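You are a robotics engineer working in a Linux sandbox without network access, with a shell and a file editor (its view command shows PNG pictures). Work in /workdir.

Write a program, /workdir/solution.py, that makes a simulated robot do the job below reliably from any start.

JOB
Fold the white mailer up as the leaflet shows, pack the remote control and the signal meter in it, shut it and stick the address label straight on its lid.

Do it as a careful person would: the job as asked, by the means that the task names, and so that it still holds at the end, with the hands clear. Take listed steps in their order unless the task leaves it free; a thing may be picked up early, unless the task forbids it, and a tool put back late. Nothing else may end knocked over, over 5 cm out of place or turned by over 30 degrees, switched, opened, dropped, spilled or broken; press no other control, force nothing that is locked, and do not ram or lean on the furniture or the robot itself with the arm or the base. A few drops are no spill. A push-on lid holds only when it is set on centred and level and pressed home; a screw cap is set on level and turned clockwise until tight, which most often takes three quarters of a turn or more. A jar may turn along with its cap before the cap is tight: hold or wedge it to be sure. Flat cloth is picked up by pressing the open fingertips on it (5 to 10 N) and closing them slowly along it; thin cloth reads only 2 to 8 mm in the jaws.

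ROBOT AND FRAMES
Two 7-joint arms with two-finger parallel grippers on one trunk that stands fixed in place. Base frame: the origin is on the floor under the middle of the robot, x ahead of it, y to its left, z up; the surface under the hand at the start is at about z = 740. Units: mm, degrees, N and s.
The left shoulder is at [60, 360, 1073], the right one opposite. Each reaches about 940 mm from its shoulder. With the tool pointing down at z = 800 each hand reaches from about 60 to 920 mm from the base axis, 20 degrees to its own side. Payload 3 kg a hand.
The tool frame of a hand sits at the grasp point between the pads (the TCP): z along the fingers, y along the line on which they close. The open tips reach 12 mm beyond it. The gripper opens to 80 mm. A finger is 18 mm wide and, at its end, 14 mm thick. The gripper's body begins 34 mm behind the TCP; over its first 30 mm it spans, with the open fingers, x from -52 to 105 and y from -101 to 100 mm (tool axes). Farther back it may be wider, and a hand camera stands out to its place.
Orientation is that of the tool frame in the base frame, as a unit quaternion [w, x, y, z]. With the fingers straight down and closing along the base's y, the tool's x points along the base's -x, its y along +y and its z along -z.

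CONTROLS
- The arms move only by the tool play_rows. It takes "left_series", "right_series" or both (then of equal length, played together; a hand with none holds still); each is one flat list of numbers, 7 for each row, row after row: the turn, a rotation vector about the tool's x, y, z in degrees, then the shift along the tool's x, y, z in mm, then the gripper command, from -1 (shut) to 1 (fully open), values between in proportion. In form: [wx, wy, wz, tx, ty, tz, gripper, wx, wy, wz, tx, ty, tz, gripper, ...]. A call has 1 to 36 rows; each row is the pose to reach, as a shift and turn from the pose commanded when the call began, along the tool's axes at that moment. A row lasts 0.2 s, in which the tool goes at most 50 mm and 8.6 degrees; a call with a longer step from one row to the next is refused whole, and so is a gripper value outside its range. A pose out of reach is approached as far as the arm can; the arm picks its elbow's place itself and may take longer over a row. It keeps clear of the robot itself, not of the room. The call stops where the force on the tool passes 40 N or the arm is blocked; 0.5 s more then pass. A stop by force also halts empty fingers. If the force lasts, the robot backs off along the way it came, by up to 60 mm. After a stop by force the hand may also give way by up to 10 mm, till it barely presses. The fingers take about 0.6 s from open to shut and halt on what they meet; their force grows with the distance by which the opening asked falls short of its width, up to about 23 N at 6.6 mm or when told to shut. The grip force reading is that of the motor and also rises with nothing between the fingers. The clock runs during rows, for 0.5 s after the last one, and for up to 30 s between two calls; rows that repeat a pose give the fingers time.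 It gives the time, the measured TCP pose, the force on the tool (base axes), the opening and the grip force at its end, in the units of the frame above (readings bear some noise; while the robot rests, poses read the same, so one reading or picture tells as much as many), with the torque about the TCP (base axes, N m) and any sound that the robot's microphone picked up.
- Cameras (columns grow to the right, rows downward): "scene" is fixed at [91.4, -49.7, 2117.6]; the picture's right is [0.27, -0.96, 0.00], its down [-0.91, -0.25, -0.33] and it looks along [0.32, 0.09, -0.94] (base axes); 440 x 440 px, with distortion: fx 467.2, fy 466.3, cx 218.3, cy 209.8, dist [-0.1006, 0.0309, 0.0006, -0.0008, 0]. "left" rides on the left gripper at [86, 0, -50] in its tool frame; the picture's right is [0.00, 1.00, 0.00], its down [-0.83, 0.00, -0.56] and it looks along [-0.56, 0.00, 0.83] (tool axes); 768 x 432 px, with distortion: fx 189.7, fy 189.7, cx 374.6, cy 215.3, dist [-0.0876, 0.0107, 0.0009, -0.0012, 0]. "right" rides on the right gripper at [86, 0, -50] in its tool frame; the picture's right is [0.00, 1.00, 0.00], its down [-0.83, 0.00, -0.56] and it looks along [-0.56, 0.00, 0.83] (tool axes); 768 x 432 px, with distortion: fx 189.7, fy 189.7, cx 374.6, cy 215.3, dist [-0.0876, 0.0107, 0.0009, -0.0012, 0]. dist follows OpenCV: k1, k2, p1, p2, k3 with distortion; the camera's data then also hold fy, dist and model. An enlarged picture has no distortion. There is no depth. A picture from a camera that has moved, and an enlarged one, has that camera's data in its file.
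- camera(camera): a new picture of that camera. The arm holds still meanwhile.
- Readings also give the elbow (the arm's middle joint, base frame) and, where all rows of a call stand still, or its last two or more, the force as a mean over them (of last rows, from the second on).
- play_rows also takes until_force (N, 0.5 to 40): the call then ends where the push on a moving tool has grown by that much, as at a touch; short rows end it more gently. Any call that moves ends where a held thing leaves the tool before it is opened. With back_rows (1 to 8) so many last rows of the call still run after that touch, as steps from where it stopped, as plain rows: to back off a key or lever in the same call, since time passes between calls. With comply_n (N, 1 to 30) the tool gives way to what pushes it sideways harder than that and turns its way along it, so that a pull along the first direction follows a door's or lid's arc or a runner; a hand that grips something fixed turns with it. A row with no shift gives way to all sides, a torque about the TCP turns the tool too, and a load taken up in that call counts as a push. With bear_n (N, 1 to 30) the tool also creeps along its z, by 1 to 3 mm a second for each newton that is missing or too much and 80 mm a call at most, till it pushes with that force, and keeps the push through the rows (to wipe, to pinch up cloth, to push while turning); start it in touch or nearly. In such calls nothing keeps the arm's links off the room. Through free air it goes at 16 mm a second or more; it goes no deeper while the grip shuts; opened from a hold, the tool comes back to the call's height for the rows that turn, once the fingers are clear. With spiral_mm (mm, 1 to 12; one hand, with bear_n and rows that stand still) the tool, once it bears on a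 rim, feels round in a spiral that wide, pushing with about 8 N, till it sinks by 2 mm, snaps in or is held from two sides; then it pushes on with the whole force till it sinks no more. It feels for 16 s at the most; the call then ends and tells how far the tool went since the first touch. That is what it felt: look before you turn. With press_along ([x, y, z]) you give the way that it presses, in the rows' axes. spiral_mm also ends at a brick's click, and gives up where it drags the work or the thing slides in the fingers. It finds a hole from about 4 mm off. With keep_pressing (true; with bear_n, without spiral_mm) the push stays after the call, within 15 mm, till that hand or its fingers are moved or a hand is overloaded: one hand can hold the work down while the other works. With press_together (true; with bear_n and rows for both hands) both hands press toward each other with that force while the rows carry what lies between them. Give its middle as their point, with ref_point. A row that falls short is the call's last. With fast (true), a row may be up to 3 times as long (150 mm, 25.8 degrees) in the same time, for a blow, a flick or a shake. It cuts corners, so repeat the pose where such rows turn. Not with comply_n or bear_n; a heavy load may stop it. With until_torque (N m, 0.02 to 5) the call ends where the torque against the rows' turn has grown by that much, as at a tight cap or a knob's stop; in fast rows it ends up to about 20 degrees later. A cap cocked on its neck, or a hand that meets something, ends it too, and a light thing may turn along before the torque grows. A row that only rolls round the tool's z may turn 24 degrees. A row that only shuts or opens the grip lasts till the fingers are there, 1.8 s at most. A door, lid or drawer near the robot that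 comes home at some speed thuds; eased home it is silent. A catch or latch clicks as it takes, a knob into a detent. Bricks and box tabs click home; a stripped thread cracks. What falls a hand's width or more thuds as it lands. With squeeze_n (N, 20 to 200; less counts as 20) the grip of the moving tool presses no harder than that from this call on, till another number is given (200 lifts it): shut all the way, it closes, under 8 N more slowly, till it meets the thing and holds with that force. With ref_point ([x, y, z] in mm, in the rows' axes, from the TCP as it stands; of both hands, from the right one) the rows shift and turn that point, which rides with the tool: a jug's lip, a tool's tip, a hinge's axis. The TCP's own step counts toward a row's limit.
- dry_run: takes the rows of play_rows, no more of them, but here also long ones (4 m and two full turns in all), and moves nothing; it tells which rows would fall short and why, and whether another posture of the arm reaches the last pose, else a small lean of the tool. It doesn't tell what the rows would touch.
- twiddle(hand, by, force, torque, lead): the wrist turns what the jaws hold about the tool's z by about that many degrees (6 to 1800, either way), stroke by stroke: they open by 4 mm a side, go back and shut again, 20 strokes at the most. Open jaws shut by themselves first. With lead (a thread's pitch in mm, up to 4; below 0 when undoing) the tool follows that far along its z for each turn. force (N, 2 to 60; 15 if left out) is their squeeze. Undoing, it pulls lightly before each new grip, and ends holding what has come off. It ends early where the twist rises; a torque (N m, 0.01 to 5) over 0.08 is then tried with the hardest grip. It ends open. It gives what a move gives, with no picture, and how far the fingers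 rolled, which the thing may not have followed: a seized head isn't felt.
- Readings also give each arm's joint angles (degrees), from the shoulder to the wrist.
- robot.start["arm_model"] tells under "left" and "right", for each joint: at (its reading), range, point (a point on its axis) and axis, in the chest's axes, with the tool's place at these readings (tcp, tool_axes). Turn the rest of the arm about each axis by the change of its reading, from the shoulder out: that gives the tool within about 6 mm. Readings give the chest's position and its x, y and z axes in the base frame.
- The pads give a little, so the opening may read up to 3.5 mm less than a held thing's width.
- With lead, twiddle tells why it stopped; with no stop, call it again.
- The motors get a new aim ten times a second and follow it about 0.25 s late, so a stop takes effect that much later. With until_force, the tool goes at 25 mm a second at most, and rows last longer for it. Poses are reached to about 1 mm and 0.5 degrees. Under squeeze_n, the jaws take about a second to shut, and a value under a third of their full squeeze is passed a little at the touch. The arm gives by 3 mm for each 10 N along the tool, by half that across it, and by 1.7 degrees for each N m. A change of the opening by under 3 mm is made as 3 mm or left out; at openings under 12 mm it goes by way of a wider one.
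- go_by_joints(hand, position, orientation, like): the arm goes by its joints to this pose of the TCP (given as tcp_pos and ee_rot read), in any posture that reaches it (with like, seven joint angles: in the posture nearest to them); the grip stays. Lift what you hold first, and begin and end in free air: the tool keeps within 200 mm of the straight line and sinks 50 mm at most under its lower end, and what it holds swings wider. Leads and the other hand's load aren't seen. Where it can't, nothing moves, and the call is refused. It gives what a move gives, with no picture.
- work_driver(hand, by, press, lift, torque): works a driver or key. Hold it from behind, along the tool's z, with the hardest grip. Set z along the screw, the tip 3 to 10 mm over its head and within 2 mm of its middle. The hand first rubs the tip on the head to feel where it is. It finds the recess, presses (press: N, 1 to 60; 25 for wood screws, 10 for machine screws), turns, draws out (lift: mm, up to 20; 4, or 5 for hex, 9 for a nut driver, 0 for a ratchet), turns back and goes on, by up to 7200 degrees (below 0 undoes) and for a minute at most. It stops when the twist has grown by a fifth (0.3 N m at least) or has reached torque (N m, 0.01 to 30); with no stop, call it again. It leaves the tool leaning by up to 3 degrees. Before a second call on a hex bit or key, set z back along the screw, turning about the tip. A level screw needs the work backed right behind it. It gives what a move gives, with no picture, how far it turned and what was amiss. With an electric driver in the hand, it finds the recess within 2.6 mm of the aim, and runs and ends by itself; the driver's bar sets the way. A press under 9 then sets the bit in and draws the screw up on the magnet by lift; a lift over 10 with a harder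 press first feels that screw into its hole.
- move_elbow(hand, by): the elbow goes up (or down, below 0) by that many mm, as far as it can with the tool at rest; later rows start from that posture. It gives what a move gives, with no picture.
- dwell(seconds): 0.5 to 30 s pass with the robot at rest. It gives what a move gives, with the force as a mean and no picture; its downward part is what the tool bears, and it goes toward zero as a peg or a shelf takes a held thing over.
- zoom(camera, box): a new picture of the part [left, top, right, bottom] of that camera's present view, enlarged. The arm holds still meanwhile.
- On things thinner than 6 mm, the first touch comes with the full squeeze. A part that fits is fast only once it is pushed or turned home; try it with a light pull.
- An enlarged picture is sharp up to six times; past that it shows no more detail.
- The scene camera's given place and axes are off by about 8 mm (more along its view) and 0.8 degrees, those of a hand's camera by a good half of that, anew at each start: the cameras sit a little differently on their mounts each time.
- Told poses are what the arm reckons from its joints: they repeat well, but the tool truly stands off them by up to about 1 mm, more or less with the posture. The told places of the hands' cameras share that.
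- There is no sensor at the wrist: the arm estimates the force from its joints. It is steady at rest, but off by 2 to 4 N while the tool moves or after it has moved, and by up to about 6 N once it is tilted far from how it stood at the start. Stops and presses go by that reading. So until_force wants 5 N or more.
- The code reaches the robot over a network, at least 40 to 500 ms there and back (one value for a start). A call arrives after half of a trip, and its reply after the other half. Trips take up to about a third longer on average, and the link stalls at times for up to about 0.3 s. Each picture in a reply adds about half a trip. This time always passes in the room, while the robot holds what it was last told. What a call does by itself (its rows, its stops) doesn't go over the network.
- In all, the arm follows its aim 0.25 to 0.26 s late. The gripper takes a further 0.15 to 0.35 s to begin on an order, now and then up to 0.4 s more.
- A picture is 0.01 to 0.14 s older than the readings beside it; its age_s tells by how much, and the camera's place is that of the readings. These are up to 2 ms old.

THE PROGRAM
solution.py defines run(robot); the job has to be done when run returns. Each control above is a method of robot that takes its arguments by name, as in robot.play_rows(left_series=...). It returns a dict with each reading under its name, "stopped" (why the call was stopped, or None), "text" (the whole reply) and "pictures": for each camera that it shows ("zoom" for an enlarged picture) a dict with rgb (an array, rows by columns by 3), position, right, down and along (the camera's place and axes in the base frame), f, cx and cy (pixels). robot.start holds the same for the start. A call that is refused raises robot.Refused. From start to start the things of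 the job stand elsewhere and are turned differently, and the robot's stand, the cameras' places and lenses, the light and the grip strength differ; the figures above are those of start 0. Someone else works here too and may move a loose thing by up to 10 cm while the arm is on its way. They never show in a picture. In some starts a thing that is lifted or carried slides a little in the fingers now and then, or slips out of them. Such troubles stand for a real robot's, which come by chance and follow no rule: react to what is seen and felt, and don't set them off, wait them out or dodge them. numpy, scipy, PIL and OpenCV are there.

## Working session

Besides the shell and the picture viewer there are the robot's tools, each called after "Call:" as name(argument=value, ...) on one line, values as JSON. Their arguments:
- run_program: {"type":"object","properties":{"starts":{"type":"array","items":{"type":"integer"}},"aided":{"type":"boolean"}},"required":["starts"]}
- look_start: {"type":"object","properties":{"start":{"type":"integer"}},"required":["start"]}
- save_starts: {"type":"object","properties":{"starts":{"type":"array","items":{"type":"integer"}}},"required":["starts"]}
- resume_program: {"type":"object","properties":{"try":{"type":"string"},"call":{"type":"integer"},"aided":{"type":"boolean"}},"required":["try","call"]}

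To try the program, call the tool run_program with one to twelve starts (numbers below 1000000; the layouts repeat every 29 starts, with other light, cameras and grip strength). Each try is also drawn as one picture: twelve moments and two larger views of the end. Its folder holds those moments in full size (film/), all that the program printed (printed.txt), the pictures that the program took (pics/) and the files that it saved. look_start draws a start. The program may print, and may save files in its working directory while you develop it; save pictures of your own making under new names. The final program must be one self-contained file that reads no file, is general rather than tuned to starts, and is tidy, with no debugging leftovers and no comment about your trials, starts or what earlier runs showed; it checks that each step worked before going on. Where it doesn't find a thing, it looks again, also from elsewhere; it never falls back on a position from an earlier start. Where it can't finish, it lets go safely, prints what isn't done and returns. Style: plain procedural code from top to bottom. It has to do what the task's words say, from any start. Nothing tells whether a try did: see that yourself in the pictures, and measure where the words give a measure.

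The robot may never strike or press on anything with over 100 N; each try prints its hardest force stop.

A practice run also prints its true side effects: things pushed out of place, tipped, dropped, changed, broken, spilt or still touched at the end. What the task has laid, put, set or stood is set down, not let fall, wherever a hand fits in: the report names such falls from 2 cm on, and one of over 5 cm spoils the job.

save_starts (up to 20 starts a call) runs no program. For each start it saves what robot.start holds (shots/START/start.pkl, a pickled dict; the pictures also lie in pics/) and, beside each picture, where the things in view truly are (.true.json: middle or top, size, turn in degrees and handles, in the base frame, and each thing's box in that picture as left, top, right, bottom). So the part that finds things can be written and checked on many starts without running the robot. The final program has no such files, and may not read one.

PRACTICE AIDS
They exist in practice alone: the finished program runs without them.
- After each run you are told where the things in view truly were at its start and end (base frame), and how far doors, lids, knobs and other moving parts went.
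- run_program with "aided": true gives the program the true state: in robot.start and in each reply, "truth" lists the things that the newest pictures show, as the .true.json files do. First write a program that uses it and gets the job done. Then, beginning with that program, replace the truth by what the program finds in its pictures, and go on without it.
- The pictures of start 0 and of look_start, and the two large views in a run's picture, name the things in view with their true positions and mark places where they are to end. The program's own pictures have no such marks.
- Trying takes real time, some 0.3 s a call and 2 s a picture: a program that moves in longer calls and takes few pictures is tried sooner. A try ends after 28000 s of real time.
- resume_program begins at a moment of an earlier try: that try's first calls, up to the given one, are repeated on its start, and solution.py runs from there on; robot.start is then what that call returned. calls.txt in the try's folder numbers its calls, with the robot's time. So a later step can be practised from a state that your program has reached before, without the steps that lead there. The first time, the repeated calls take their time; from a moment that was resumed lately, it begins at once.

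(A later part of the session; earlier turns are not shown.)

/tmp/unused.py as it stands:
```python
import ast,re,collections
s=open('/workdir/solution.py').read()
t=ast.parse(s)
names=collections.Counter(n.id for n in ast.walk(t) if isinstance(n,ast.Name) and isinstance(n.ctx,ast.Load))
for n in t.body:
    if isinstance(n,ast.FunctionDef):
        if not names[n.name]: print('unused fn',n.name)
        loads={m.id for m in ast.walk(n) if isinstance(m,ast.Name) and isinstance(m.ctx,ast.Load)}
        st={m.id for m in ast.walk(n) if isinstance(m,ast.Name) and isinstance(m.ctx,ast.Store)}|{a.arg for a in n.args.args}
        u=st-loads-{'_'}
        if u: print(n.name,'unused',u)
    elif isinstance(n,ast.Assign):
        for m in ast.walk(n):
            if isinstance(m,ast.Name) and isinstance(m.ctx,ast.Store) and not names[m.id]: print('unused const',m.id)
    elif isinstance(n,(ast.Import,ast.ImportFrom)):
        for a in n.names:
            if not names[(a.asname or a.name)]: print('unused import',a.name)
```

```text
The mailer is folded, packed, shut and labelled.

start 286: the program ran to its end; ended at 1117 s after 560 calls; force stops 1, the hardest at 40 N; side effects: none; picture: runs/150_start286/film.png
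truly, at the start (base frame, mm): white mailer middle [383.0, 166.0, 741.0], turned -126.0 degrees; remote control middle [384.0, 361.0, 748.0], turned -180.0 degrees; white mailer inside top [386.0, 164.0, 743.0], turned -126.0 degrees; signal meter middle [460.0, 480.0, 748.0], turned -10.0 degrees; address label middle [614.0, -254.0, 815.0], turned -119.0 degrees; white mailer right lid wing middle [451.0, -13.0, 741.0], turned to 0.0 degrees (shut 90.0, open 0.0); white mailer lid middle [513.0, 73.0, 741.0], turned to -0.0 degrees (shut 90.0, open 0.0); white mailer tuck flap middle [575.0, 28.0, 741.0], turned to -0.0 degrees (shut 90.0, open 0.0); white mailer back wall middle [449.0, 119.0, 741.0], turned to -0.0 degrees (shut 90.0, open 0.0); white mailer right back ear middle [380.0, 27.0, 741.0], turned to 0.0 degrees (shut 90.0, open 0.0); white mailer left lid wing middle [575.0, 158.0, 741.0], turned to 0.0 degrees (shut 90.0, open 0.0); white mailer left front ear middle [386.0, 306.0, 741.0], turned to -0.0 degrees (shut 90.0, open 0.0); white mailer right outer wall middle [310.0, 65.0, 741.0], turned to -0.0 degrees (shut 90.0, open 0.0); white mailer left back ear middle [515.0, 213.0, 741.0], turned to 0.0 degrees (shut 90.0, open 0.0); white mailer right wall top middle [290.0, 38.0, 741.0], turned to -0.0 degrees (shut 90.0, open 0.0); white mailer left wall top middle [476.0, 295.0, 741.0], turned to -0.0 degrees (shut 90.0, open 0.0)
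truly, at the end (base frame, mm): signal meter middle [445.0, 25.0, 767.0], turned 1.0 degrees; address label middle [467.0, 18.0, 800.0], turned 0.0 degrees; white mailer lid middle [445.0, 20.0, 798.0], turned to 91.5 degrees (shut 90.0, open 0.0); white mailer back wall middle [445.0, 70.0, 771.0], turned to 91.1 degrees (shut 90.0, open 0.0); white mailer front wall middle [445.0, -33.0, 771.0], turned to 89.3 degrees (shut 90.0, open 0.0); white mailer right wall top middle [538.0, 20.0, 800.0], turned to 92.9 degrees (shut 90.0, open 0.0); white mailer tuck flap middle [445.0, -30.0, 770.0], turned to 88.1 degrees (shut 90.0, open 0.0); white mailer right back ear middle [538.0, 48.0, 769.0], turned to 89.5 degrees (shut 90.0, open 0.0); white mailer right lid wing middle [530.0, 21.0, 777.0], turned to 89.7 degrees (shut 90.0, open 0.0); white mailer right inner wall middle [534.0, 20.0, 771.0], turned to 86.4 degrees (shut 90.0, open 0.0); white mailer right outer wall middle [541.0, 20.0, 771.0], turned to 89.5 degrees (shut 90.0, open 0.0); white mailer left wall top middle [352.0, 19.0, 800.0], turned to 93.9 degrees (shut 90.0, open 0.0); white mailer left front ear middle [353.0, -10.0, 770.0], turned to 89.4 degrees (shut 90.0, open 0.0); white mailer left lid wing middle [360.0, 20.0, 777.0], turned to 89.0 degrees (shut 90.0, open 0.0); white mailer left inner wall middle [356.0, 19.0, 771.0], turned to 85.4 degrees (shut 90.0, open 0.0); white mailer left outer wall middle [349.0, 19.0, 771.0], turned to 89.6 degrees (shut 90.0, open 0.0)
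truly, parts that move: white mailer right lid wing turns from 90 (shut) to 0 (open) degrees: 0 at the start, 0 to 152 on the way, 89.7 at the end; white mailer lid turns from 90 (shut) to 0 (open) degrees: -0 at the start, -140 to 91.5 on the way, 91.5 at the end; white mailer tuck flap turns from 90 (shut) to 0 (open) degrees: -0 at the start, -0 to 113.3 on the way, 88.1 at the end; white mailer back wall turns from 90 (shut) to 0 (open) degrees: -0 at the start, -0 to 152.7 on the way, 91.1 at the end; white mailer right back ear turns from 90 (shut) to 0 (open) degrees: 0 at the start, -50.7 to 148 on the way, 89.5 at the end; white mailer left lid wing turns from 90 (shut) to 0 (open) degrees: 0 at the start, 0 to 150.7 on the way, 89 at the end; white mailer left front ear turns from 90 (shut) to 0 (open) degrees: -0 at the start, -34 to 143.3 on the way, 89.4 at the end; white mailer right outer wall turns from 90 (shut) to 0 (open) degrees: -0 at the start, -0.7 to 90.5 on the way, 89.5 at the end
STOP 79.8 ['make_ready:1185', 'slide_blank:1122', 'feel_table:218'] row 7 (left hand): th
The mailer is folded, packed, shut and labelled.

start 287: the program ran to its end; ended at 1198 s after 618 calls; force stops 1, the hardest at 40 N; side effects: none; picture: runs/150_start287/film.png
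truly, at the start (base frame, mm): white mailer middle [448.0, 74.0, 741.0], turned 135.0 degrees; remote control middle [331.0, 466.0, 748.0], turned -35.0 degrees; white mailer inside top [445.0, 72.0, 743.0], turned 135.0 degrees; signal meter middle [471.0, 260.0, 748.0], turned -35.0 degrees; address label middle [602.0, -282.0, 815.0], turned -87.0 degrees; white mailer left back ear middle [473.0, -63.0, 741.0], turned to 0.0 degrees (shut 90.0, open 0.0); white mailer left inner wall middle [582.0, -60.0, 741.0], turned to -0.0 degrees (shut 90.0, open 0.0); white mailer left wall top middle [560.0, -38.0, 741.0], turned to -0.0 degrees (shut 90.0, open 0.0); label feeder middle [643.0, -279.0, 777.0], turned -87.0 degrees; white mailer left lid wing middle [409.0, -114.0, 741.0], turned to 0.0 degrees (shut 90.0, open 0.0); white mailer left outer wall middle [536.0, -14.0, 741.0], turned to -0.0 degrees (shut 90.0, open 0.0); white mailer right front ear middle [423.0, 212.0, 741.0], turned to -0.0 degrees (shut 90.0, open 0.0); white mailer right inner wall middle [314.0, 209.0, 741.0], turned to -0.0 degrees (shut 90.0, open 0.0); white mailer right wall top middle [336.0, 187.0, 741.0], turned to -0.0 degrees (shut 90.0, open 0.0); white mailer right outer wall middle [359.0, 163.0, 741.0], turned to -0.0 degrees (shut 90.0, open 0.0); white mailer left front ear middle [585.0, 49.0, 741.0], turned to -0.0 degrees (shut 90.0, open 0.0)
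truly, at the end (base frame, mm): signal meter middle [432.0, 24.0, 767.0], turned 0.0 degrees; address label middle [454.0, 19.0, 800.0], turned 0.0 degrees; white mailer lid middle [430.0, 20.0, 798.0], turned to 91.5 degrees (shut 90.0, open 0.0); white mailer back wall middle [431.0, 70.0, 771.0], turned to 91.1 degrees (shut 90.0, open 0.0); white mailer right wall top middle [523.0, 19.0, 800.0], turned to 91.9 degrees (shut 90.0, open 0.0); white mailer front wall middle [430.0, -32.0, 771.0], turned to 89.3 degrees (shut 90.0, open 0.0); white mailer tuck flap middle [430.0, -29.0, 770.0], turned to 88.1 degrees (shut 90.0, open 0.0); white mailer right back ear middle [523.0, 47.0, 769.0], turned to 89.5 degrees (shut 90.0, open 0.0); white mailer right front ear middle [523.0, -10.0, 770.0], turned to 89.4 degrees (shut 90.0, open 0.0); white mailer right lid wing middle [515.0, 20.0, 777.0], turned to 90.4 degrees (shut 90.0, open 0.0); white mailer right inner wall middle [519.0, 19.0, 772.0], turned to 87.4 degrees (shut 90.0, open 0.0); white mailer right outer wall middle [527.0, 19.0, 771.0], turned to 89.5 degrees (shut 90.0, open 0.0); white mailer left wall top middle [338.0, 20.0, 800.0], turned to 94.0 degrees (shut 90.0, open 0.0); white mailer left front ear middle [338.0, -9.0, 770.0], turned to 89.4 degrees (shut 90.0, open 0.0); white mailer left lid wing middle [346.0, 21.0, 777.0], turned to 90.1 degrees (shut 90.0, open 0.0); white mailer left inner wall middle [342.0, 20.0, 771.0], turned to 85.3 degrees (shut 90.0, open 0.0)
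truly, parts that move: white mailer left back ear turns from 90 (shut) to 0 (open) degrees: 0 at the start, -42.7 to 147.8 on the way, 89.5 at the end; white mailer left inner wall turns from 90 (shut) to 0 (open) degrees: -0 at the start, -0 to 106.4 on the way, 85.3 at the end; white mailer left wall top turns from 90 (shut) to 0 (open) degrees: -0 at the start, -0.4 to 98.2 on the way, 94 at the end; white mailer left lid wing turns from 90 (shut) to 0 (open) degrees: 0 at the start, 0 to 152.9 on the way, 90.1 at the end; white mailer left outer wall turns from 90 (shut) to 0 (open) degrees: -0 at the start, -0 to 90.4 on the way, 89.6 at the end; white mailer right front ear turns from 90 (shut) to 0 (open) degrees: -0 at the start, -30.8 to 144.3 on the way, 89.4 at the end; white mailer right inner wall turns from 90 (shut) to 0 (open) degrees: -0 at the start, -0 to 112.7 on the way, 87.4 at the end; white mailer right wall top turns from 90 (shut) to 0 (open) degrees: -0 at the start, -0.4 to 92.1 on the way, 91.9 at the end
STOP 176.0 ['raise_front_wall:1268', 'pry_up:1237'] row 6 (left hand): th
['achieve:1936', 'raise_front_wall:1268', 'pry_up:1237', 'move:168'] 176.0
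left [419.7, 34.4, 758.1] [-4.6, 37.2, 36.0, 142.7, -11.5, -0.7, -61.9] [308.0, 331.0, 1284.0]
right [264.1, 12.6, 770.5] [25.5, 29.8, 32.2, 157.4, 10.3, -22.6, -41.0] [237.9, -227.3, 1312.0]
box [386.  17. -98.]
Trouble: a move was stopped: stopped in row 6 (left hand): the force on the tool passed its limit at 40 N (the readings are from after the stop); the commanded pose is now the measured one
The mailer is folded, packed, shut and labelled.

start 288: the program ran to its end; ended at 1133 s after 546 calls; force stops 0; side effects: none; picture: runs/150_start288/film.png
truly, at the start (base frame, mm): white mailer middle [530.0, 48.0, 741.0], turned 120.0 degrees; remote control middle [557.0, 291.0, 748.0], turned 170.0 degrees; white mailer inside top [526.0, 46.0, 743.0], turned 120.0 degrees; signal meter middle [607.0, 410.0, 748.0], turned -75.0 degrees; address label middle [679.0, -301.0, 815.0], turned -77.0 degrees; white mailer left wall top middle [609.0, -89.0, 741.0], turned to -0.0 degrees (shut 90.0, open 0.0); white mailer left inner wall middle [625.0, -116.0, 741.0], turned to -0.0 degrees (shut 90.0, open 0.0); white mailer left outer wall middle [593.0, -60.0, 741.0], turned to -0.0 degrees (shut 90.0, open 0.0); white mailer left back ear middle [518.0, -91.0, 741.0], turned to 0.0 degrees (shut 90.0, open 0.0); white mailer left front ear middle [656.0, -11.0, 741.0], turned to -0.0 degrees (shut 90.0, open 0.0); white mailer right inner wall middle [434.0, 213.0, 741.0], turned to -0.0 degrees (shut 90.0, open 0.0); white mailer left lid wing middle [444.0, -124.0, 741.0], turned to 0.0 degrees (shut 90.0, open 0.0); white mailer right wall top middle [450.0, 185.0, 741.0], turned to -0.0 degrees (shut 90.0, open 0.0); label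 feeder middle [719.0, -292.0, 777.0], turned -77.0 degrees; white mailer right front ear middle [541.0, 188.0, 741.0], turned to -0.0 degrees (shut 90.0, open 0.0); white mailer back wall middle [459.0, 8.0, 741.0], turned to -0.0 degrees (shut 90.0, open 0.0)
truly, at the end (base frame, mm): signal meter middle [450.0, 18.0, 767.0], turned 1.0 degrees; address label middle [470.0, 12.0, 800.0], turned -1.0 degrees; white mailer lid middle [448.0, 14.0, 798.0], turned to 91.5 degrees (shut 90.0, open 0.0); white mailer back wall middle [448.0, 64.0, 771.0], turned to 91.1 degrees (shut 90.0, open 0.0); white mailer front wall middle [447.0, -39.0, 771.0], turned to 89.3 degrees (shut 90.0, open 0.0); white mailer right wall top middle [540.0, 12.0, 800.0], turned to 90.9 degrees (shut 90.0, open 0.0); white mailer tuck flap middle [447.0, -36.0, 770.0], turned to 88.1 degrees (shut 90.0, open 0.0); white mailer right lid wing middle [532.0, 14.0, 777.0], turned to 89.2 degrees (shut 90.0, open 0.0); white mailer right inner wall middle [536.0, 12.0, 772.0], turned to 88.4 degrees (shut 90.0, open 0.0); white mailer left wall top middle [355.0, 14.0, 800.0], turned to 93.8 degrees (shut 90.0, open 0.0); white mailer right outer wall middle [544.0, 12.0, 771.0], turned to 89.5 degrees (shut 90.0, open 0.0); white mailer left lid wing middle [363.0, 15.0, 777.0], turned to 89.4 degrees (shut 90.0, open 0.0); white mailer left front ear middle [355.0, -15.0, 770.0], turned to 89.4 degrees (shut 90.0, open 0.0); white mailer left inner wall middle [359.0, 14.0, 771.0], turned to 85.5 degrees (shut 90.0, open 0.0); white mailer left outer wall middle [352.0, 14.0, 771.0], turned to 89.5 degrees (shut 90.0, open 0.0); label feeder middle [719.0, -292.0, 777.0], turned -77.0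 degrees
truly, parts that move: white mailer left wall top turns from 90 (shut) to 0 (open) degrees: -0 at the start, -0.5 to 98.2 on the way, 93.8 at the end; white mailer left inner wall turns from 90 (shut) to 0 (open) degrees: -0 at the start, -0 to 110.3 on the way, 85.5 at the end; white mailer left outer wall turns from 90 (shut) to 0 (open) degrees: -0 at the start, -0.8 to 90.4 on the way, 89.5 at the end; white mailer left back ear turns from 90 (shut) to 0 (open) degrees: 0 at the start, -41.3 to 148 on the way, 89.5 at the end; white mailer left front ear turns from 90 (shut) to 0 (open) degrees: -0 at the start, -29.6 to 144.3 on the way, 89.4 at the end; white mailer right inner wall turns from 90 (shut) to 0 (open) degrees: -0 at the start, -0 to 114.7 on the way, 88.4 at the end; white mailer left lid wing turns from 90 (shut) to 0 (open) degrees: 0 at the start, 0 to 151.1 on the way, 89.4 at the end; white mailer right wall top turns from 90 (shut) to 0 (open) degrees: -0 at the start, -0.4 to 91.2 on the way, 90.9 at the end
The mailer is folded, packed, shut and labelled.

start 289: the program ran to its end; ended at 1181 s after 525 calls; force stops 0; side effects: none; picture: runs/150_start289/film.png
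truly, at the start (base frame, mm): white mailer middle [527.0, 98.0, 741.0], turned 108.0 degrees; remote control middle [541.0, 389.0, 748.0], turned -55.0 degrees; white mailer inside top [524.0, 97.0, 743.0], turned 108.0 degrees; signal meter middle [719.0, 379.0, 748.0], turned 51.0 degrees; address label middle [716.0, -306.0, 815.0], turned -106.0 degrees; white mailer right inner wall middle [468.0, 279.0, 741.0], turned to 0.0 degrees (shut 90.0, open 0.0); white mailer right wall top middle [478.0, 248.0, 741.0], turned to -0.0 degrees (shut 90.0, open 0.0); white mailer right front ear middle [567.0, 232.0, 741.0], turned to -0.0 degrees (shut 90.0, open 0.0); white mailer right outer wall middle [488.0, 217.0, 741.0], turned to -0.0 degrees (shut 90.0, open 0.0); white mailer right back ear middle [416.0, 182.0, 741.0], turned to 0.0 degrees (shut 90.0, open 0.0); white mailer front wall middle [604.0, 123.0, 741.0], turned to 0.0 degrees (shut 90.0, open 0.0); white mailer left lid wing middle [408.0, -53.0, 741.0], turned to 0.0 degrees (shut 90.0, open 0.0); white mailer left back ear middle [488.0, -36.0, 741.0], turned to 0.0 degrees (shut 90.0, open 0.0); white mailer lid middle [375.0, 48.0, 741.0], turned to -0.0 degrees (shut 90.0, open 0.0); white mailer right lid wing middle [342.0, 148.0, 741.0], turned to 0.0 degrees (shut 90.0, open 0.0); white mailer tuck flap middle [303.0, 24.0, 741.0], turned to -0.0 degrees (shut 90.0, open 0.0)
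truly, at the end (base frame, mm): white mailer inside top [469.0, 16.0, 743.0], turned 0.0 degrees; signal meter middle [465.0, 13.0, 767.0], turned -179.0 degrees; address label middle [493.0, 11.0, 800.0], turned 1.0 degrees; white mailer lid middle [469.0, 13.0, 798.0], turned to 91.5 degrees (shut 90.0, open 0.0); white mailer back wall middle [469.0, 63.0, 771.0], turned to 91.1 degrees (shut 90.0, open 0.0); white mailer right wall top middle [562.0, 13.0, 800.0], turned to 92.5 degrees (shut 90.0, open 0.0); white mailer front wall middle [469.0, -40.0, 771.0], turned to 89.3 degrees (shut 90.0, open 0.0); white mailer tuck flap middle [469.0, -37.0, 770.0], turned to 88.1 degrees (shut 90.0, open 0.0); white mailer right lid wing middle [554.0, 14.0, 777.0], turned to 90.0 degrees (shut 90.0, open 0.0); white mailer right inner wall middle [558.0, 13.0, 772.0], turned to 86.8 degrees (shut 90.0, open 0.0); white mailer right outer wall middle [565.0, 13.0, 771.0], turned to 89.5 degrees (shut 90.0, open 0.0); white mailer left wall top middle [376.0, 12.0, 800.0], turned to 93.7 degrees (shut 90.0, open 0.0); white mailer left front ear middle [377.0, -18.0, 770.0], turned to 89.4 degrees (shut 90.0, open 0.0); white mailer left lid wing middle [385.0, 13.0, 777.0], turned to 89.7 degrees (shut 90.0, open 0.0); white mailer left inner wall middle [380.0, 12.0, 771.0], turned to 85.6 degrees (shut 90.0, open 0.0); white mailer left outer wall middle [373.0, 12.0, 771.0], turned to 89.5 degrees (shut 90.0, open 0.0)
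truly, parts that move: white mailer right inner wall turns from 90 (shut) to 0 (open) degrees: 0 at the start, -0.8 to 111.5 on the way, 86.8 at the end; white mailer right wall top turns from 90 (shut) to 0 (open) degrees: -0 at the start, -0.5 to 92.9 on the way, 92.5 at the end; white mailer right front ear turns from 90 (shut) to 0 (open) degrees: -0 at the start, -31.5 to 143.6 on the way, 89.4 at the end; white mailer right outer wall turns from 90 (shut) to 0 (open) degrees: -0 at the start, -0 to 90.5 on the way, 89.5 at the end; white mailer right back ear turns from 90 (shut) to 0 (open) degrees: 0 at the start, -47.5 to 147.5 on the way, 89.5 at the end; white mailer front wall turns from 90 (shut) to 0 (open) degrees: 0 at the start, 0 to 149.5 on the way, 89.3 at the end; white mailer left lid wing turns from 90 (shut) to 0 (open) degrees: 0 at the start, 0 to 152.9 on the way, 89.7 at the end; white mailer left back ear turns from 90 (shut) to 0 (open) degrees: 0 at the start, -47 to 147.3 on the way, 89.5 at the end
The mailer is folded, packed, shut and labelled.

start 302: the program ran to its end; ended at 1166 s after 587 calls; force stops 2, the hardest at 40 N; side effects: none; picture: runs/150_start302/film.png
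truly, at the start (base frame, mm): white mailer middle [474.0, 94.0, 741.0], turned 128.0 degrees; remote control middle [475.0, 346.0, 748.0], turned 66.0 degrees; white mailer inside top [471.0, 91.0, 743.0], turned 128.0 degrees; signal meter middle [656.0, 240.0, 748.0], turned 19.0 degrees; address label middle [575.0, -309.0, 815.0], turned -95.0 degrees; label feeder middle [615.0, -313.0, 777.0], turned -95.0 degrees; white mailer left inner wall middle [591.0, -57.0, 741.0], turned to -0.0 degrees (shut 90.0, open 0.0); white mailer left back ear middle [481.0, -46.0, 741.0], turned to 0.0 degrees (shut 90.0, open 0.0); white mailer left wall top middle [571.0, -31.0, 741.0], turned to -0.0 degrees (shut 90.0, open 0.0); white mailer left lid wing middle [412.0, -89.0, 741.0], turned to 0.0 degrees (shut 90.0, open 0.0); white mailer left outer wall middle [551.0, -5.0, 741.0], turned to -0.0 degrees (shut 90.0, open 0.0); white mailer right front ear middle [466.0, 233.0, 741.0], turned to -0.0 degrees (shut 90.0, open 0.0); white mailer front wall middle [538.0, 143.0, 741.0], turned to 0.0 degrees (shut 90.0, open 0.0); white mailer left front ear middle [607.0, 52.0, 741.0], turned to -0.0 degrees (shut 90.0, open 0.0); white mailer right wall top middle [377.0, 219.0, 741.0], turned to -0.0 degrees (shut 90.0, open 0.0); white mailer right inner wall middle [357.0, 244.0, 741.0], turned to 0.0 degrees (shut 90.0, open 0.0)
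truly, at the end (base frame, mm): signal meter middle [447.0, 34.0, 767.0], turned -180.0 degrees; address label middle [471.0, 35.0, 800.0], turned 2.0 degrees; white mailer lid middle [448.0, 34.0, 798.0], turned to 91.5 degrees (shut 90.0, open 0.0); white mailer front wall middle [448.0, -19.0, 771.0], turned to 89.3 degrees (shut 90.0, open 0.0); white mailer back wall middle [448.0, 84.0, 771.0], turned to 91.1 degrees (shut 90.0, open 0.0); white mailer right wall top middle [541.0, 33.0, 800.0], turned to 93.7 degrees (shut 90.0, open 0.0); white mailer tuck flap middle [448.0, -15.0, 770.0], turned to 88.1 degrees (shut 90.0, open 0.0); white mailer right lid wing middle [533.0, 34.0, 777.0], turned to 89.7 degrees (shut 90.0, open 0.0); white mailer right inner wall middle [537.0, 33.0, 771.0], turned to 85.6 degrees (shut 90.0, open 0.0); white mailer left wall top middle [355.0, 33.0, 800.0], turned to 93.8 degrees (shut 90.0, open 0.0); white mailer right outer wall middle [544.0, 33.0, 771.0], turned to 89.5 degrees (shut 90.0, open 0.0); white mailer left front ear middle [356.0, 4.0, 770.0], turned to 89.4 degrees (shut 90.0, open 0.0); white mailer left lid wing middle [363.0, 35.0, 777.0], turned to 89.3 degrees (shut 90.0, open 0.0); white mailer left inner wall middle [359.0, 33.0, 771.0], turned to 85.4 degrees (shut 90.0, open 0.0); white mailer left outer wall middle [352.0, 33.0, 771.0], turned to 89.6 degrees (shut 90.0, open 0.0); label feeder middle [615.0, -313.0, 777.0], turned -95.0 degrees
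truly, parts that move: white mailer left inner wall turns from 90 (shut) to 0 (open) degrees: -0 at the start, -0 to 109.8 on the way, 85.4 at the end; white mailer left back ear turns from 90 (shut) to 0 (open) degrees: 0 at the start, -49.6 to 148.3 on the way, 89.5 at the end; white mailer left wall top turns from 90 (shut) to 0 (open) degrees: -0 at the start, -0.4 to 98.3 on the way, 93.8 at the end; white mailer left lid wing turns from 90 (shut) to 0 (open) degrees: 0 at the start, 0 to 151.5 on the way, 89.3 at the end; white mailer left outer wall turns from 90 (shut) to 0 (open) degrees: -0 at the start, -0.8 to 90.5 on the way, 89.6 at the end; white mailer right front ear turns from 90 (shut) to 0 (open) degrees: -0 at the start, -28.3 to 143.6 on the way, 89.4 at the end; white mailer front wall turns from 90 (shut) to 0 (open) degrees: 0 at the start, 0 to 148.7 on the way, 89.3 at the end; white mailer left front ear turns from 90 (shut) to 0 (open) degrees: -0 at the start, -28.3 to 144.6 on the way, 89.4 at the end
STOP 77.7 ['make_ready:1185', 'slide_blank:1122', 'feel_table:218'] row 7 (left hand): th
STOP 1064.5 ['lay_label:1861', 'take_label:1830', 'persist:182'] row 15 (right hand): 
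The mailer is folded, packed, shut and labelled.
```

```bash
cd /workdir && python mk.py final && cmp solution.py /tmp/final_150.py && echo same; python /tmp/unused.py; awk 'length>120' solution.py | head; wc -l solution.py; grep -n -i -E "truth|open\(|pickle|imwrite|\.save\(|debug|monitor|hook\b" solution.py | head -20
```

```text
same
2005 solution.py
```

Call:
run_program(starts=[320,323,326,329,332,335,338,341,344,347])

```text
start 320: the program ran to its end; ended at 1258 s after 557 calls; force stops 0; side effects: none; picture: runs/151_start320/film.png
truly, at the start (base frame, mm): white mailer middle [376.0, -50.0, 741.0], turned -88.0 degrees; remote control middle [443.0, 286.0, 748.0], turned -112.0 degrees; white mailer inside top [380.0, -50.0, 743.0], turned -88.0 degrees; signal meter middle [667.0, 296.0, 748.0], turned -174.0 degrees; address label middle [560.0, -399.0, 815.0], turned -82.0 degrees; white mailer right back ear middle [459.0, -162.0, 741.0], turned to 0.0 degrees (shut 90.0, open 0.0); white mailer right inner wall middle [381.0, -240.0, 741.0], turned to -0.0 degrees (shut 90.0, open 0.0); white mailer right wall top middle [380.0, -208.0, 741.0], turned to -0.0 degrees (shut 90.0, open 0.0); white mailer right lid wing middle [540.0, -151.0, 741.0], turned to 0.0 degrees (shut 90.0, open 0.0); white mailer right outer wall middle [380.0, -175.0, 741.0], turned to -0.0 degrees (shut 90.0, open 0.0); label feeder middle [601.0, -393.0, 777.0], turned -82.0 degrees; white mailer left lid wing middle [534.0, 61.0, 741.0], turned to 0.0 degrees (shut 90.0, open 0.0); white mailer back wall middle [457.0, -48.0, 741.0], turned to -0.0 degrees (shut 90.0, open 0.0); white mailer right front ear middle [300.0, -167.0,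 741.0], turned to -0.0 degrees (shut 90.0, open 0.0); white mailer lid middle [537.0, -45.0, 741.0], turned to -0.0 degrees (shut 90.0, open 0.0); leaflet middle [790.0, -65.0, 873.0], turned -85.0 degrees
truly, at the end (base frame, mm): signal meter middle [450.0, -2.0, 767.0], turned 0.0 degrees; address label middle [469.0, -2.0, 800.0], turned 0.0 degrees; white mailer lid middle [447.0, -2.0, 798.0], turned to 91.5 degrees (shut 90.0, open 0.0); white mailer back wall middle [447.0, 48.0, 771.0], turned to 91.1 degrees (shut 90.0, open 0.0); white mailer front wall middle [447.0, -54.0, 771.0], turned to 89.3 degrees (shut 90.0, open 0.0); white mailer right wall top middle [540.0, -3.0, 800.0], turned to 92.8 degrees (shut 90.0, open 0.0); white mailer tuck flap middle [447.0, -51.0, 770.0], turned to 88.0 degrees (shut 90.0, open 0.0); white mailer right lid wing middle [531.0, -1.0, 777.0], turned to 89.9 degrees (shut 90.0, open 0.0); white mailer right inner wall middle [536.0, -3.0, 772.0], turned to 86.5 degrees (shut 90.0, open 0.0); white mailer right outer wall middle [543.0, -3.0, 771.0], turned to 89.5 degrees (shut 90.0, open 0.0); white mailer left wall top middle [354.0, -2.0, 800.0], turned to 93.5 degrees (shut 90.0, open 0.0); white mailer left front ear middle [354.0, -32.0, 770.0], turned to 89.4 degrees (shut 90.0, open 0.0); white mailer left lid wing middle [362.0, -1.0, 777.0], turned to 89.6 degrees (shut 90.0, open 0.0); white mailer left inner wall middle [358.0, -2.0, 771.0], turned to 85.8 degrees (shut 90.0, open 0.0); white mailer left outer wall middle [351.0, -2.0, 771.0], turned to 89.5 degrees (shut 90.0, open 0.0); leaflet middle [790.0, -65.0, 873.0], turned -85.0 degrees
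truly, parts that move: white mailer right back ear turns from 90 (shut) to 0 (open) degrees: 0 at the start, -45.1 to 147.6 on the way, 89.5 at the end; white mailer right inner wall turns from 90 (shut) to 0 (open) degrees: -0 at the start, -0 to 111.4 on the way, 86.5 at the end; white mailer right wall top turns from 90 (shut) to 0 (open) degrees: -0 at the start, -0.5 to 93.1 on the way, 92.8 at the end; white mailer right lid wing turns from 90 (shut) to 0 (open) degrees: 0 at the start, 0 to 151.6 on the way, 89.9 at the end; white mailer right outer wall turns from 90 (shut) to 0 (open) degrees: -0 at the start, -0.8 to 90.5 on the way, 89.5 at the end; white mailer left lid wing turns from 90 (shut) to 0 (open) degrees: 0 at the start, 0 to 151.2 on the way, 89.6 at the end; white mailer back wall turns from 90 (shut) to 0 (open) degrees: -0 at the start, -0 to 151 on the way, 91.1 at the end; white mailer right front ear turns from 90 (shut) to 0 (open) degrees: -0 at the start, -31.9 to 144.2 on the way, 89.4 at the end
The mailer is folded, packed, shut and labelled.

start 323: the program ran to its end; ended at 1140 s after 539 calls; force stops 1, the hardest at 40 N; side effects: none; picture: runs/151_start323/film.png
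truly, at the start (base frame, mm): white mailer middle [472.0, -112.0, 741.0], turned -117.0 degrees; remote control middle [515.0, 335.0, 748.0], turned 50.0 degrees; white mailer inside top [476.0, -114.0, 743.0], turned -117.0 degrees; signal meter middle [653.0, 264.0, 748.0], turned -165.0 degrees; address label middle [686.0, -390.0, 815.0], turned -91.0 degrees; white mailer left inner wall middle [558.0, 58.0, 741.0], turned to -0.0 degrees (shut 90.0, open 0.0); white mailer back wall middle [545.0, -148.0, 741.0], turned to -0.0 degrees (shut 90.0, open 0.0); white mailer right back ear middle [492.0, -250.0, 741.0], turned to 0.0 degrees (shut 90.0, open 0.0); white mailer left wall top middle [544.0, 29.0, 741.0], turned to -0.0 degrees (shut 90.0, open 0.0); white mailer right outer wall middle [416.0, -224.0, 741.0], turned to -0.0 degrees (shut 90.0, open 0.0); white mailer left front ear middle [453.0, 27.0, 741.0], turned to -0.0 degrees (shut 90.0, open 0.0); white mailer right wall top middle [401.0, -253.0, 741.0], turned to -0.0 degrees (shut 90.0, open 0.0); white mailer left outer wall middle [529.0, 0.0, 741.0], turned to -0.0 degrees (shut 90.0, open 0.0); white mailer lid middle [616.0, -184.0, 741.0], turned to -0.0 degrees (shut 90.0, open 0.0); white mailer right lid wing middle [568.0, -279.0, 741.0], turned to 0.0 degrees (shut 90.0, open 0.0); white mailer front wall middle [400.0, -76.0, 741.0], turned to 0.0 degrees (shut 90.0, open 0.0)
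truly, at the end (base frame, mm): signal meter middle [446.0, 10.0, 767.0], turned 0.0 degrees; address label middle [469.0, 4.0, 800.0], turned -1.0 degrees; white mailer lid middle [447.0, 5.0, 798.0], turned to 91.5 degrees (shut 90.0, open 0.0); white mailer back wall middle [448.0, 55.0, 771.0], turned to 91.1 degrees (shut 90.0, open 0.0); white mailer right wall top middle [540.0, 4.0, 800.0], turned to 92.6 degrees (shut 90.0, open 0.0); white mailer front wall middle [447.0, -48.0, 771.0], turned to 89.3 degrees (shut 90.0, open 0.0); white mailer tuck flap middle [447.0, -45.0, 770.0], turned to 88.1 degrees (shut 90.0, open 0.0); white mailer right lid wing middle [532.0, 5.0, 777.0], turned to 89.8 degrees (shut 90.0, open 0.0); white mailer right inner wall middle [536.0, 4.0, 772.0], turned to 86.7 degrees (shut 90.0, open 0.0); white mailer left wall top middle [355.0, 5.0, 800.0], turned to 93.8 degrees (shut 90.0, open 0.0); white mailer right outer wall middle [544.0, 3.0, 771.0], turned to 89.5 degrees (shut 90.0, open 0.0); white mailer left lid wing middle [363.0, 6.0, 777.0], turned to 89.0 degrees (shut 90.0, open 0.0); white mailer left front ear middle [355.0, -24.0, 770.0], turned to 89.4 degrees (shut 90.0, open 0.0); white mailer left inner wall middle [359.0, 5.0, 771.0], turned to 85.4 degrees (shut 90.0, open 0.0); white mailer left outer wall middle [351.0, 5.0, 771.0], turned to 89.6 degrees (shut 90.0, open 0.0); leaflet middle [861.0, -58.0, 873.0], turned -91.0 degrees
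truly, parts that move: white mailer left inner wall turns from 90 (shut) to 0 (open) degrees: -0 at the start, -0 to 109.1 on the way, 85.4 at the end; white mailer back wall turns from 90 (shut) to 0 (open) degrees: -0 at the start, -0 to 150.7 on the way, 91.1 at the end; white mailer right back ear turns from 90 (shut) to 0 (open) degrees: 0 at the start, -43.9 to 148.2 on the way, 89.5 at the end; white mailer left wall top turns from 90 (shut) to 0 (open) degrees: -0 at the start, -0.4 to 98.3 on the way, 93.8 at the end; white mailer right outer wall turns from 90 (shut) to 0 (open) degrees: -0 at the start, -0 to 90.4 on the way, 89.5 at the end; white mailer left front ear turns from 90 (shut) to 0 (open) degrees: -0 at the start, -30.6 to 144.4 on the way, 89.4 at the end; white mailer right wall top turns from 90 (shut) to 0 (open) degrees: -0 at the start, -0.4 to 92.8 on the way, 92.6 at the end; white mailer left outer wall turns from 90 (shut) to 0 (open) degrees: -0 at the start, -0.2 to 90.4 on the way, 89.6 at the end
Trouble: a move was stopped: stopped in row 18 (left hand): the force on the tool passed its limit at 40 N (the readings are from after the stop); the commanded pose is now the measured one
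The mailer is folded, packed, shut and labelled.

start 326: the program ran to its end; ended at 1105 s after 541 calls; force stops 0; side effects: none; picture: runs/151_start326/film.png
truly, at the start (base frame, mm): white mailer middle [606.0, 4.0, 741.0], turned 62.0 degrees; remote control middle [725.0, 408.0, 748.0], turned 68.0 degrees; white mailer inside top [603.0, 6.0, 743.0], turned 62.0 degrees; signal meter middle [492.0, 307.0, 748.0], turned 11.0 degrees; address label middle [501.0, -385.0, 815.0], turned -76.0 degrees; white mailer right lid wing middle [513.0, 172.0, 741.0], turned to 0.0 degrees (shut 90.0, open 0.0); white mailer left wall top middle [533.0, -137.0, 741.0], turned to -0.0 degrees (shut 90.0, open 0.0); white mailer left outer wall middle [548.0, -107.0, 741.0], turned to -0.0 degrees (shut 90.0, open 0.0); white mailer left inner wall middle [518.0, -165.0, 741.0], turned to -0.0 degrees (shut 90.0, open 0.0); white mailer left front ear middle [623.0, -135.0, 741.0], turned to -0.0 degrees (shut 90.0, open 0.0); white mailer tuck flap middle [397.0, 113.0, 741.0], turned to -0.0 degrees (shut 90.0, open 0.0); white mailer left back ear middle [482.0, -61.0, 741.0], turned to 0.0 degrees (shut 90.0, open 0.0); white mailer right back ear middle [589.0, 143.0, 741.0], turned to 0.0 degrees (shut 90.0, open 0.0); white mailer lid middle [464.0, 78.0, 741.0], turned to -0.0 degrees (shut 90.0, open 0.0); white mailer front wall middle [678.0, -34.0, 741.0], turned to 0.0 degrees (shut 90.0, open 0.0); label feeder middle [541.0, -375.0, 777.0], turned -76.0 degrees
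truly, at the end (base frame, mm): white mailer inside top [475.0, 21.0, 743.0], turned 0.0 degrees; signal meter middle [474.0, 20.0, 767.0], turned 180.0 degrees; address label middle [496.0, 18.0, 800.0], turned 0.0 degrees; white mailer lid middle [475.0, 17.0, 798.0], turned to 91.5 degrees (shut 90.0, open 0.0); white mailer back wall middle [475.0, 68.0, 771.0], turned to 91.1 degrees (shut 90.0, open 0.0); white mailer right wall top middle [568.0, 17.0, 800.0], turned to 93.7 degrees (shut 90.0, open 0.0); white mailer front wall middle [475.0, -35.0, 771.0], turned to 89.3 degrees (shut 90.0, open 0.0); white mailer tuck flap middle [475.0, -32.0, 770.0], turned to 88.1 degrees (shut 90.0, open 0.0); white mailer right lid wing middle [559.0, 19.0, 777.0], turned to 90.2 degrees (shut 90.0, open 0.0); white mailer right inner wall middle [564.0, 17.0, 771.0], turned to 85.6 degrees (shut 90.0, open 0.0); white mailer right outer wall middle [571.0, 17.0, 771.0], turned to 89.5 degrees (shut 90.0, open 0.0); white mailer left wall top middle [382.0, 17.0, 800.0], turned to 93.6 degrees (shut 90.0, open 0.0); white mailer left front ear middle [382.0, -13.0, 770.0], turned to 89.4 degrees (shut 90.0, open 0.0); white mailer left lid wing middle [391.0, 18.0, 777.0], turned to 90.6 degrees (shut 90.0, open 0.0); white mailer left inner wall middle [386.0, 17.0, 771.0], turned to 85.7 degrees (shut 90.0, open 0.0); white mailer left outer wall middle [379.0, 17.0, 771.0], turned to 89.5 degrees (shut 90.0, open 0.0)
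truly, parts that move: white mailer right lid wing turns from 90 (shut) to 0 (open) degrees: 0 at the start, 0 to 153.3 on the way, 90.2 at the end; white mailer left wall top turns from 90 (shut) to 0 (open) degrees: -0 at the start, -0.4 to 98.2 on the way, 93.6 at the end; white mailer left outer wall turns from 90 (shut) to 0 (open) degrees: -0 at the start, -0 to 90.5 on the way, 89.5 at the end; white mailer left inner wall turns from 90 (shut) to 0 (open) degrees: -0 at the start, -0 to 109.9 on the way, 85.7 at the end; white mailer left front ear turns from 90 (shut) to 0 (open) degrees: -0 at the start, -28.8 to 143.6 on the way, 89.4 at the end; white mailer tuck flap turns from 90 (shut) to 0 (open) degrees: -0 at the start, -0 to 113.1 on the way, 88.1 at the end; white mailer left back ear turns from 90 (shut) to 0 (open) degrees: 0 at the start, -50.4 to 148.2 on the way, 89.5 at the end; white mailer right back ear turns from 90 (shut) to 0 (open) degrees: 0 at the start, -48.3 to 146.9 on the way, 89.5 at the end
The mailer is folded, packed, shut and labelled.

start 329: the program ran to its end; ended at 1100 s after 528 calls; force stops 0; side effects: none; picture: runs/151_start329/film.png
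truly, at the start (base frame, mm): white mailer middle [600.0, 136.0, 741.0], turned -89.0 degrees; remote control middle [505.0, 563.0, 748.0], turned 176.0 degrees; white mailer inside top [604.0, 136.0, 743.0], turned -89.0 degrees; signal meter middle [683.0, 539.0, 748.0], turned -175.0 degrees; address label middle [661.0, -220.0, 815.0], turned -91.0 degrees; white mailer right front ear middle [523.0, 19.0, 741.0], turned to -0.0 degrees (shut 90.0, open 0.0); white mailer left front ear middle [518.0, 249.0, 741.0], turned to -0.0 degrees (shut 90.0, open 0.0); white mailer right inner wall middle [604.0, -55.0, 741.0], turned to -0.0 degrees (shut 90.0, open 0.0); white mailer right wall top middle [604.0, -23.0, 741.0], turned to -0.0 degrees (shut 90.0, open 0.0); white mailer right outer wall middle [603.0, 10.0, 741.0], turned to -0.0 degrees (shut 90.0, open 0.0); white mailer left inner wall middle [595.0, 326.0, 741.0], turned to -0.0 degrees (shut 90.0, open 0.0); white mailer left wall top middle [596.0, 294.0, 741.0], turned to -0.0 degrees (shut 90.0, open 0.0); white mailer left outer wall middle [597.0, 261.0, 741.0], turned to -0.0 degrees (shut 90.0, open 0.0); white mailer front wall middle [519.0, 134.0, 741.0], turned to 0.0 degrees (shut 90.0, open 0.0); white mailer right back ear middle [682.0, 23.0, 741.0], turned to 0.0 degrees (shut 90.0, open 0.0); label feeder middle [702.0, -220.0, 777.0], turned -91.0 degrees
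truly, at the end (base frame, mm): white mailer inside top [518.0, 18.0, 743.0], turned -10.0 degrees; signal meter middle [516.0, 15.0, 767.0], turned -10.0 degrees; address label middle [540.0, 9.0, 800.0], turned -10.0 degrees; white mailer right wall top middle [609.0, -3.0, 800.0], turned to 92.8 degrees (shut 90.0, open 0.0); white mailer lid middle [517.0, 14.0, 798.0], turned to 91.5 degrees (shut 90.0, open 0.0); white mailer back wall middle [526.0, 64.0, 771.0], turned to 91.1 degrees (shut 90.0, open 0.0); white mailer front wall middle [508.0, -37.0, 771.0], turned to 89.3 degrees (shut 90.0, open 0.0); white mailer tuck flap middle [509.0, -34.0, 770.0], turned to 88.0 degrees (shut 90.0, open 0.0); white mailer right lid wing middle [601.0, 0.0, 777.0], turned to 89.6 degrees (shut 90.0, open 0.0); white mailer left wall top middle [426.0, 30.0, 800.0], turned to 94.0 degrees (shut 90.0, open 0.0); white mailer right inner wall middle [605.0, -2.0, 771.0], turned to 86.5 degrees (shut 90.0, open 0.0); white mailer right outer wall middle [612.0, -3.0, 771.0], turned to 89.5 degrees (shut 90.0, open 0.0); white mailer left lid wing middle [434.0, 30.0, 777.0], turned to 89.7 degrees (shut 90.0, open 0.0); white mailer left inner wall middle [430.0, 30.0, 771.0], turned to 85.3 degrees (shut 90.0, open 0.0); white mailer left outer wall middle [423.0, 31.0, 771.0], turned to 89.6 degrees (shut 90.0, open 0.0); label feeder middle [702.0, -220.0, 777.0], turned -91.0 degrees
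truly, parts that move: white mailer right front ear turns from 90 (shut) to 0 (open) degrees: -0 at the start, -28.7 to 144.2 on the way, 89.4 at the end; white mailer left front ear turns from 90 (shut) to 0 (open) degrees: -0 at the start, -28.7 to 144.4 on the way, 89.4 at the end; white mailer right inner wall turns from 90 (shut) to 0 (open) degrees: -0 at the start, -0 to 111 on the way, 86.5 at the end; white mailer right wall top turns from 90 (shut) to 0 (open) degrees: -0 at the start, -0.4 to 93 on the way, 92.8 at the end; white mailer right outer wall turns from 90 (shut) to 0 (open) degrees: -0 at the start, -0 to 90.5 on the way, 89.5 at the end; white mailer left inner wall turns from 90 (shut) to 0 (open) degrees: -0 at the start, -0 to 109 on the way, 85.3 at the end; white mailer left wall top turns from 90 (shut) to 0 (open) degrees: -0 at the start, -0.4 to 98.3 on the way, 94 at the end; white mailer left outer wall turns from 90 (shut) to 0 (open) degrees: -0 at the start, -0.8 to 90.4 on the way, 89.6 at the end
Trouble: the side wall did not roll over the ears
The mailer is folded, packed, shut and labelled.

start 332: the program ran to its end; ended at 1360 s after 663 calls; force stops 0; side effects: none; picture: runs/151_start332/film.png
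truly, at the start (base frame, mm): white mailer middle [557.0, 57.0, 741.0], turned 117.0 degrees; remote control middle [345.0, 275.0, 748.0], turned -38.0 degrees; white mailer inside top [553.0, 56.0, 743.0], turned 117.0 degrees; signal meter middle [477.0, 367.0, 748.0], turned 39.0 degrees; address label middle [378.0, -200.0, 815.0], turned -105.0 degrees; white mailer left inner wall middle [643.0, -113.0, 741.0], turned to -0.0 degrees (shut 90.0, open 0.0); white mailer left wall top middle [628.0, -84.0, 741.0], turned to -0.0 degrees (shut 90.0, open 0.0); white mailer left outer wall middle [613.0, -55.0, 741.0], turned to -0.0 degrees (shut 90.0, open 0.0); white mailer left back ear middle [538.0, -81.0, 741.0], turned to 0.0 degrees (shut 90.0, open 0.0); white mailer left front ear middle [680.0, -9.0, 741.0], turned to -0.0 degrees (shut 90.0, open 0.0); white mailer right front ear middle [576.0, 196.0, 741.0], turned to -0.0 degrees (shut 90.0, open 0.0); white mailer right inner wall middle [471.0, 227.0, 741.0], turned to -0.0 degrees (shut 90.0, open 0.0); white mailer right wall top middle [485.0, 199.0, 741.0], turned to -0.0 degrees (shut 90.0, open 0.0); white mailer right outer wall middle [500.0, 169.0, 741.0], turned to -0.0 degrees (shut 90.0, open 0.0); leaflet middle [827.0, 69.0, 873.0], turned -89.0 degrees; white mailer left lid wing middle [461.0, -110.0, 741.0], turned to 0.0 degrees (shut 90.0, open 0.0)
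truly, at the end (base frame, mm): white mailer inside top [583.0, 226.0, 743.0], turned -180.0 degrees; signal meter middle [580.0, 229.0, 767.0], turned 1.0 degrees; address label middle [563.0, 230.0, 800.0], turned -179.0 degrees; white mailer back wall middle [583.0, 179.0, 771.0], turned to 91.1 degrees (shut 90.0, open 0.0); white mailer lid middle [583.0, 229.0, 798.0], turned to 91.5 degrees (shut 90.0, open 0.0); white mailer front wall middle [582.0, 281.0, 771.0], turned to 89.3 degrees (shut 90.0, open 0.0); white mailer left wall top middle [675.0, 230.0, 800.0], turned to 93.5 degrees (shut 90.0, open 0.0); white mailer tuck flap middle [582.0, 278.0, 770.0], turned to 88.0 degrees (shut 90.0, open 0.0); white mailer left lid wing middle [667.0, 229.0, 777.0], turned to 89.7 degrees (shut 90.0, open 0.0); white mailer right wall top middle [490.0, 229.0, 801.0], turned to 88.4 degrees (shut 90.0, open 0.0); white mailer left inner wall middle [672.0, 230.0, 771.0], turned to 85.8 degrees (shut 90.0, open 0.0); white mailer left outer wall middle [679.0, 230.0, 771.0], turned to 89.5 degrees (shut 90.0, open 0.0); white mailer right lid wing middle [498.0, 228.0, 777.0], turned to 89.5 degrees (shut 90.0, open 0.0); leaflet middle [837.0, 69.0, 873.0], turned -91.0 degrees; white mailer right inner wall middle [494.0, 229.0, 772.0], turned to 90.9 degrees (shut 90.0, open 0.0); white mailer right outer wall middle [487.0, 229.0, 771.0], turned to 89.5 degrees (shut 90.0, open 0.0)
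truly, parts that move: white mailer left inner wall turns from 90 (shut) to 0 (open) degrees: -0 at the start, -0 to 110.5 on the way, 85.8 at the end; white mailer left wall top turns from 90 (shut) to 0 (open) degrees: -0 at the start, -0.4 to 98.2 on the way, 93.5 at the end; white mailer left outer wall turns from 90 (shut) to 0 (open) degrees: -0 at the start, -0.4 to 90.4 on the way, 89.5 at the end; white mailer left back ear turns from 90 (shut) to 0 (open) degrees: 0 at the start, -31.8 to 148.7 on the way, 89.5 at the end; white mailer left front ear turns from 90 (shut) to 0 (open) degrees: -0 at the start, -30.9 to 144.7 on the way, 89.4 at the end; white mailer right front ear turns from 90 (shut) to 0 (open) degrees: -0 at the start, -30.9 to 144.3 on the way, 89.4 at the end; white mailer right inner wall turns from 90 (shut) to 0 (open) degrees: -0 at the start, -0 to 120.4 on the way, 90.9 at the end; white mailer right wall top turns from 90 (shut) to 0 (open) degrees: -0 at the start, -0.4 to 89.3 on the way, 88.4 at the end
The mailer is folded, packed, shut and labelled.

start 335: the program ran to its end; ended at 1119 s after 522 calls; force stops 0; side effects: none; picture: runs/151_start335/film.png
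truly, at the start (base frame, mm): white mailer middle [436.0, -111.0, 741.0], turned -92.0 degrees; remote control middle [578.0, 228.0, 748.0], turned 97.0 degrees; white mailer inside top [440.0, -111.0, 743.0], turned -92.0 degrees; signal meter middle [643.0, 380.0, 748.0], turned -121.0 degrees; address label middle [692.0, -338.0, 815.0], turned -89.0 degrees; white mailer right back ear middle [511.0, -229.0, 741.0], turned to 0.0 degrees (shut 90.0, open 0.0); white mailer right lid wing middle [592.0, -223.0, 741.0], turned to 0.0 degrees (shut 90.0, open 0.0); white mailer right outer wall middle [431.0, -236.0, 741.0], turned to -0.0 degrees (shut 90.0, open 0.0); white mailer right wall top middle [430.0, -269.0, 741.0], turned to -0.0 degrees (shut 90.0, open 0.0); white mailer left inner wall middle [443.0, 79.0, 741.0], turned to -0.0 degrees (shut 90.0, open 0.0); white mailer back wall middle [517.0, -114.0, 741.0], turned to -0.0 degrees (shut 90.0, open 0.0); white mailer right inner wall middle [429.0, -301.0, 741.0], turned to 0.0 degrees (shut 90.0, open 0.0); white mailer lid middle [596.0, -117.0, 741.0], turned to -0.0 degrees (shut 90.0, open 0.0); white mailer left wall top middle [442.0, 47.0, 741.0], turned to -0.0 degrees (shut 90.0, open 0.0); white mailer left outer wall middle [441.0, 15.0, 741.0], turned to -0.0 degrees (shut 90.0, open 0.0); white mailer tuck flap middle [672.0, -120.0, 741.0], turned to -0.0 degrees (shut 90.0, open 0.0)
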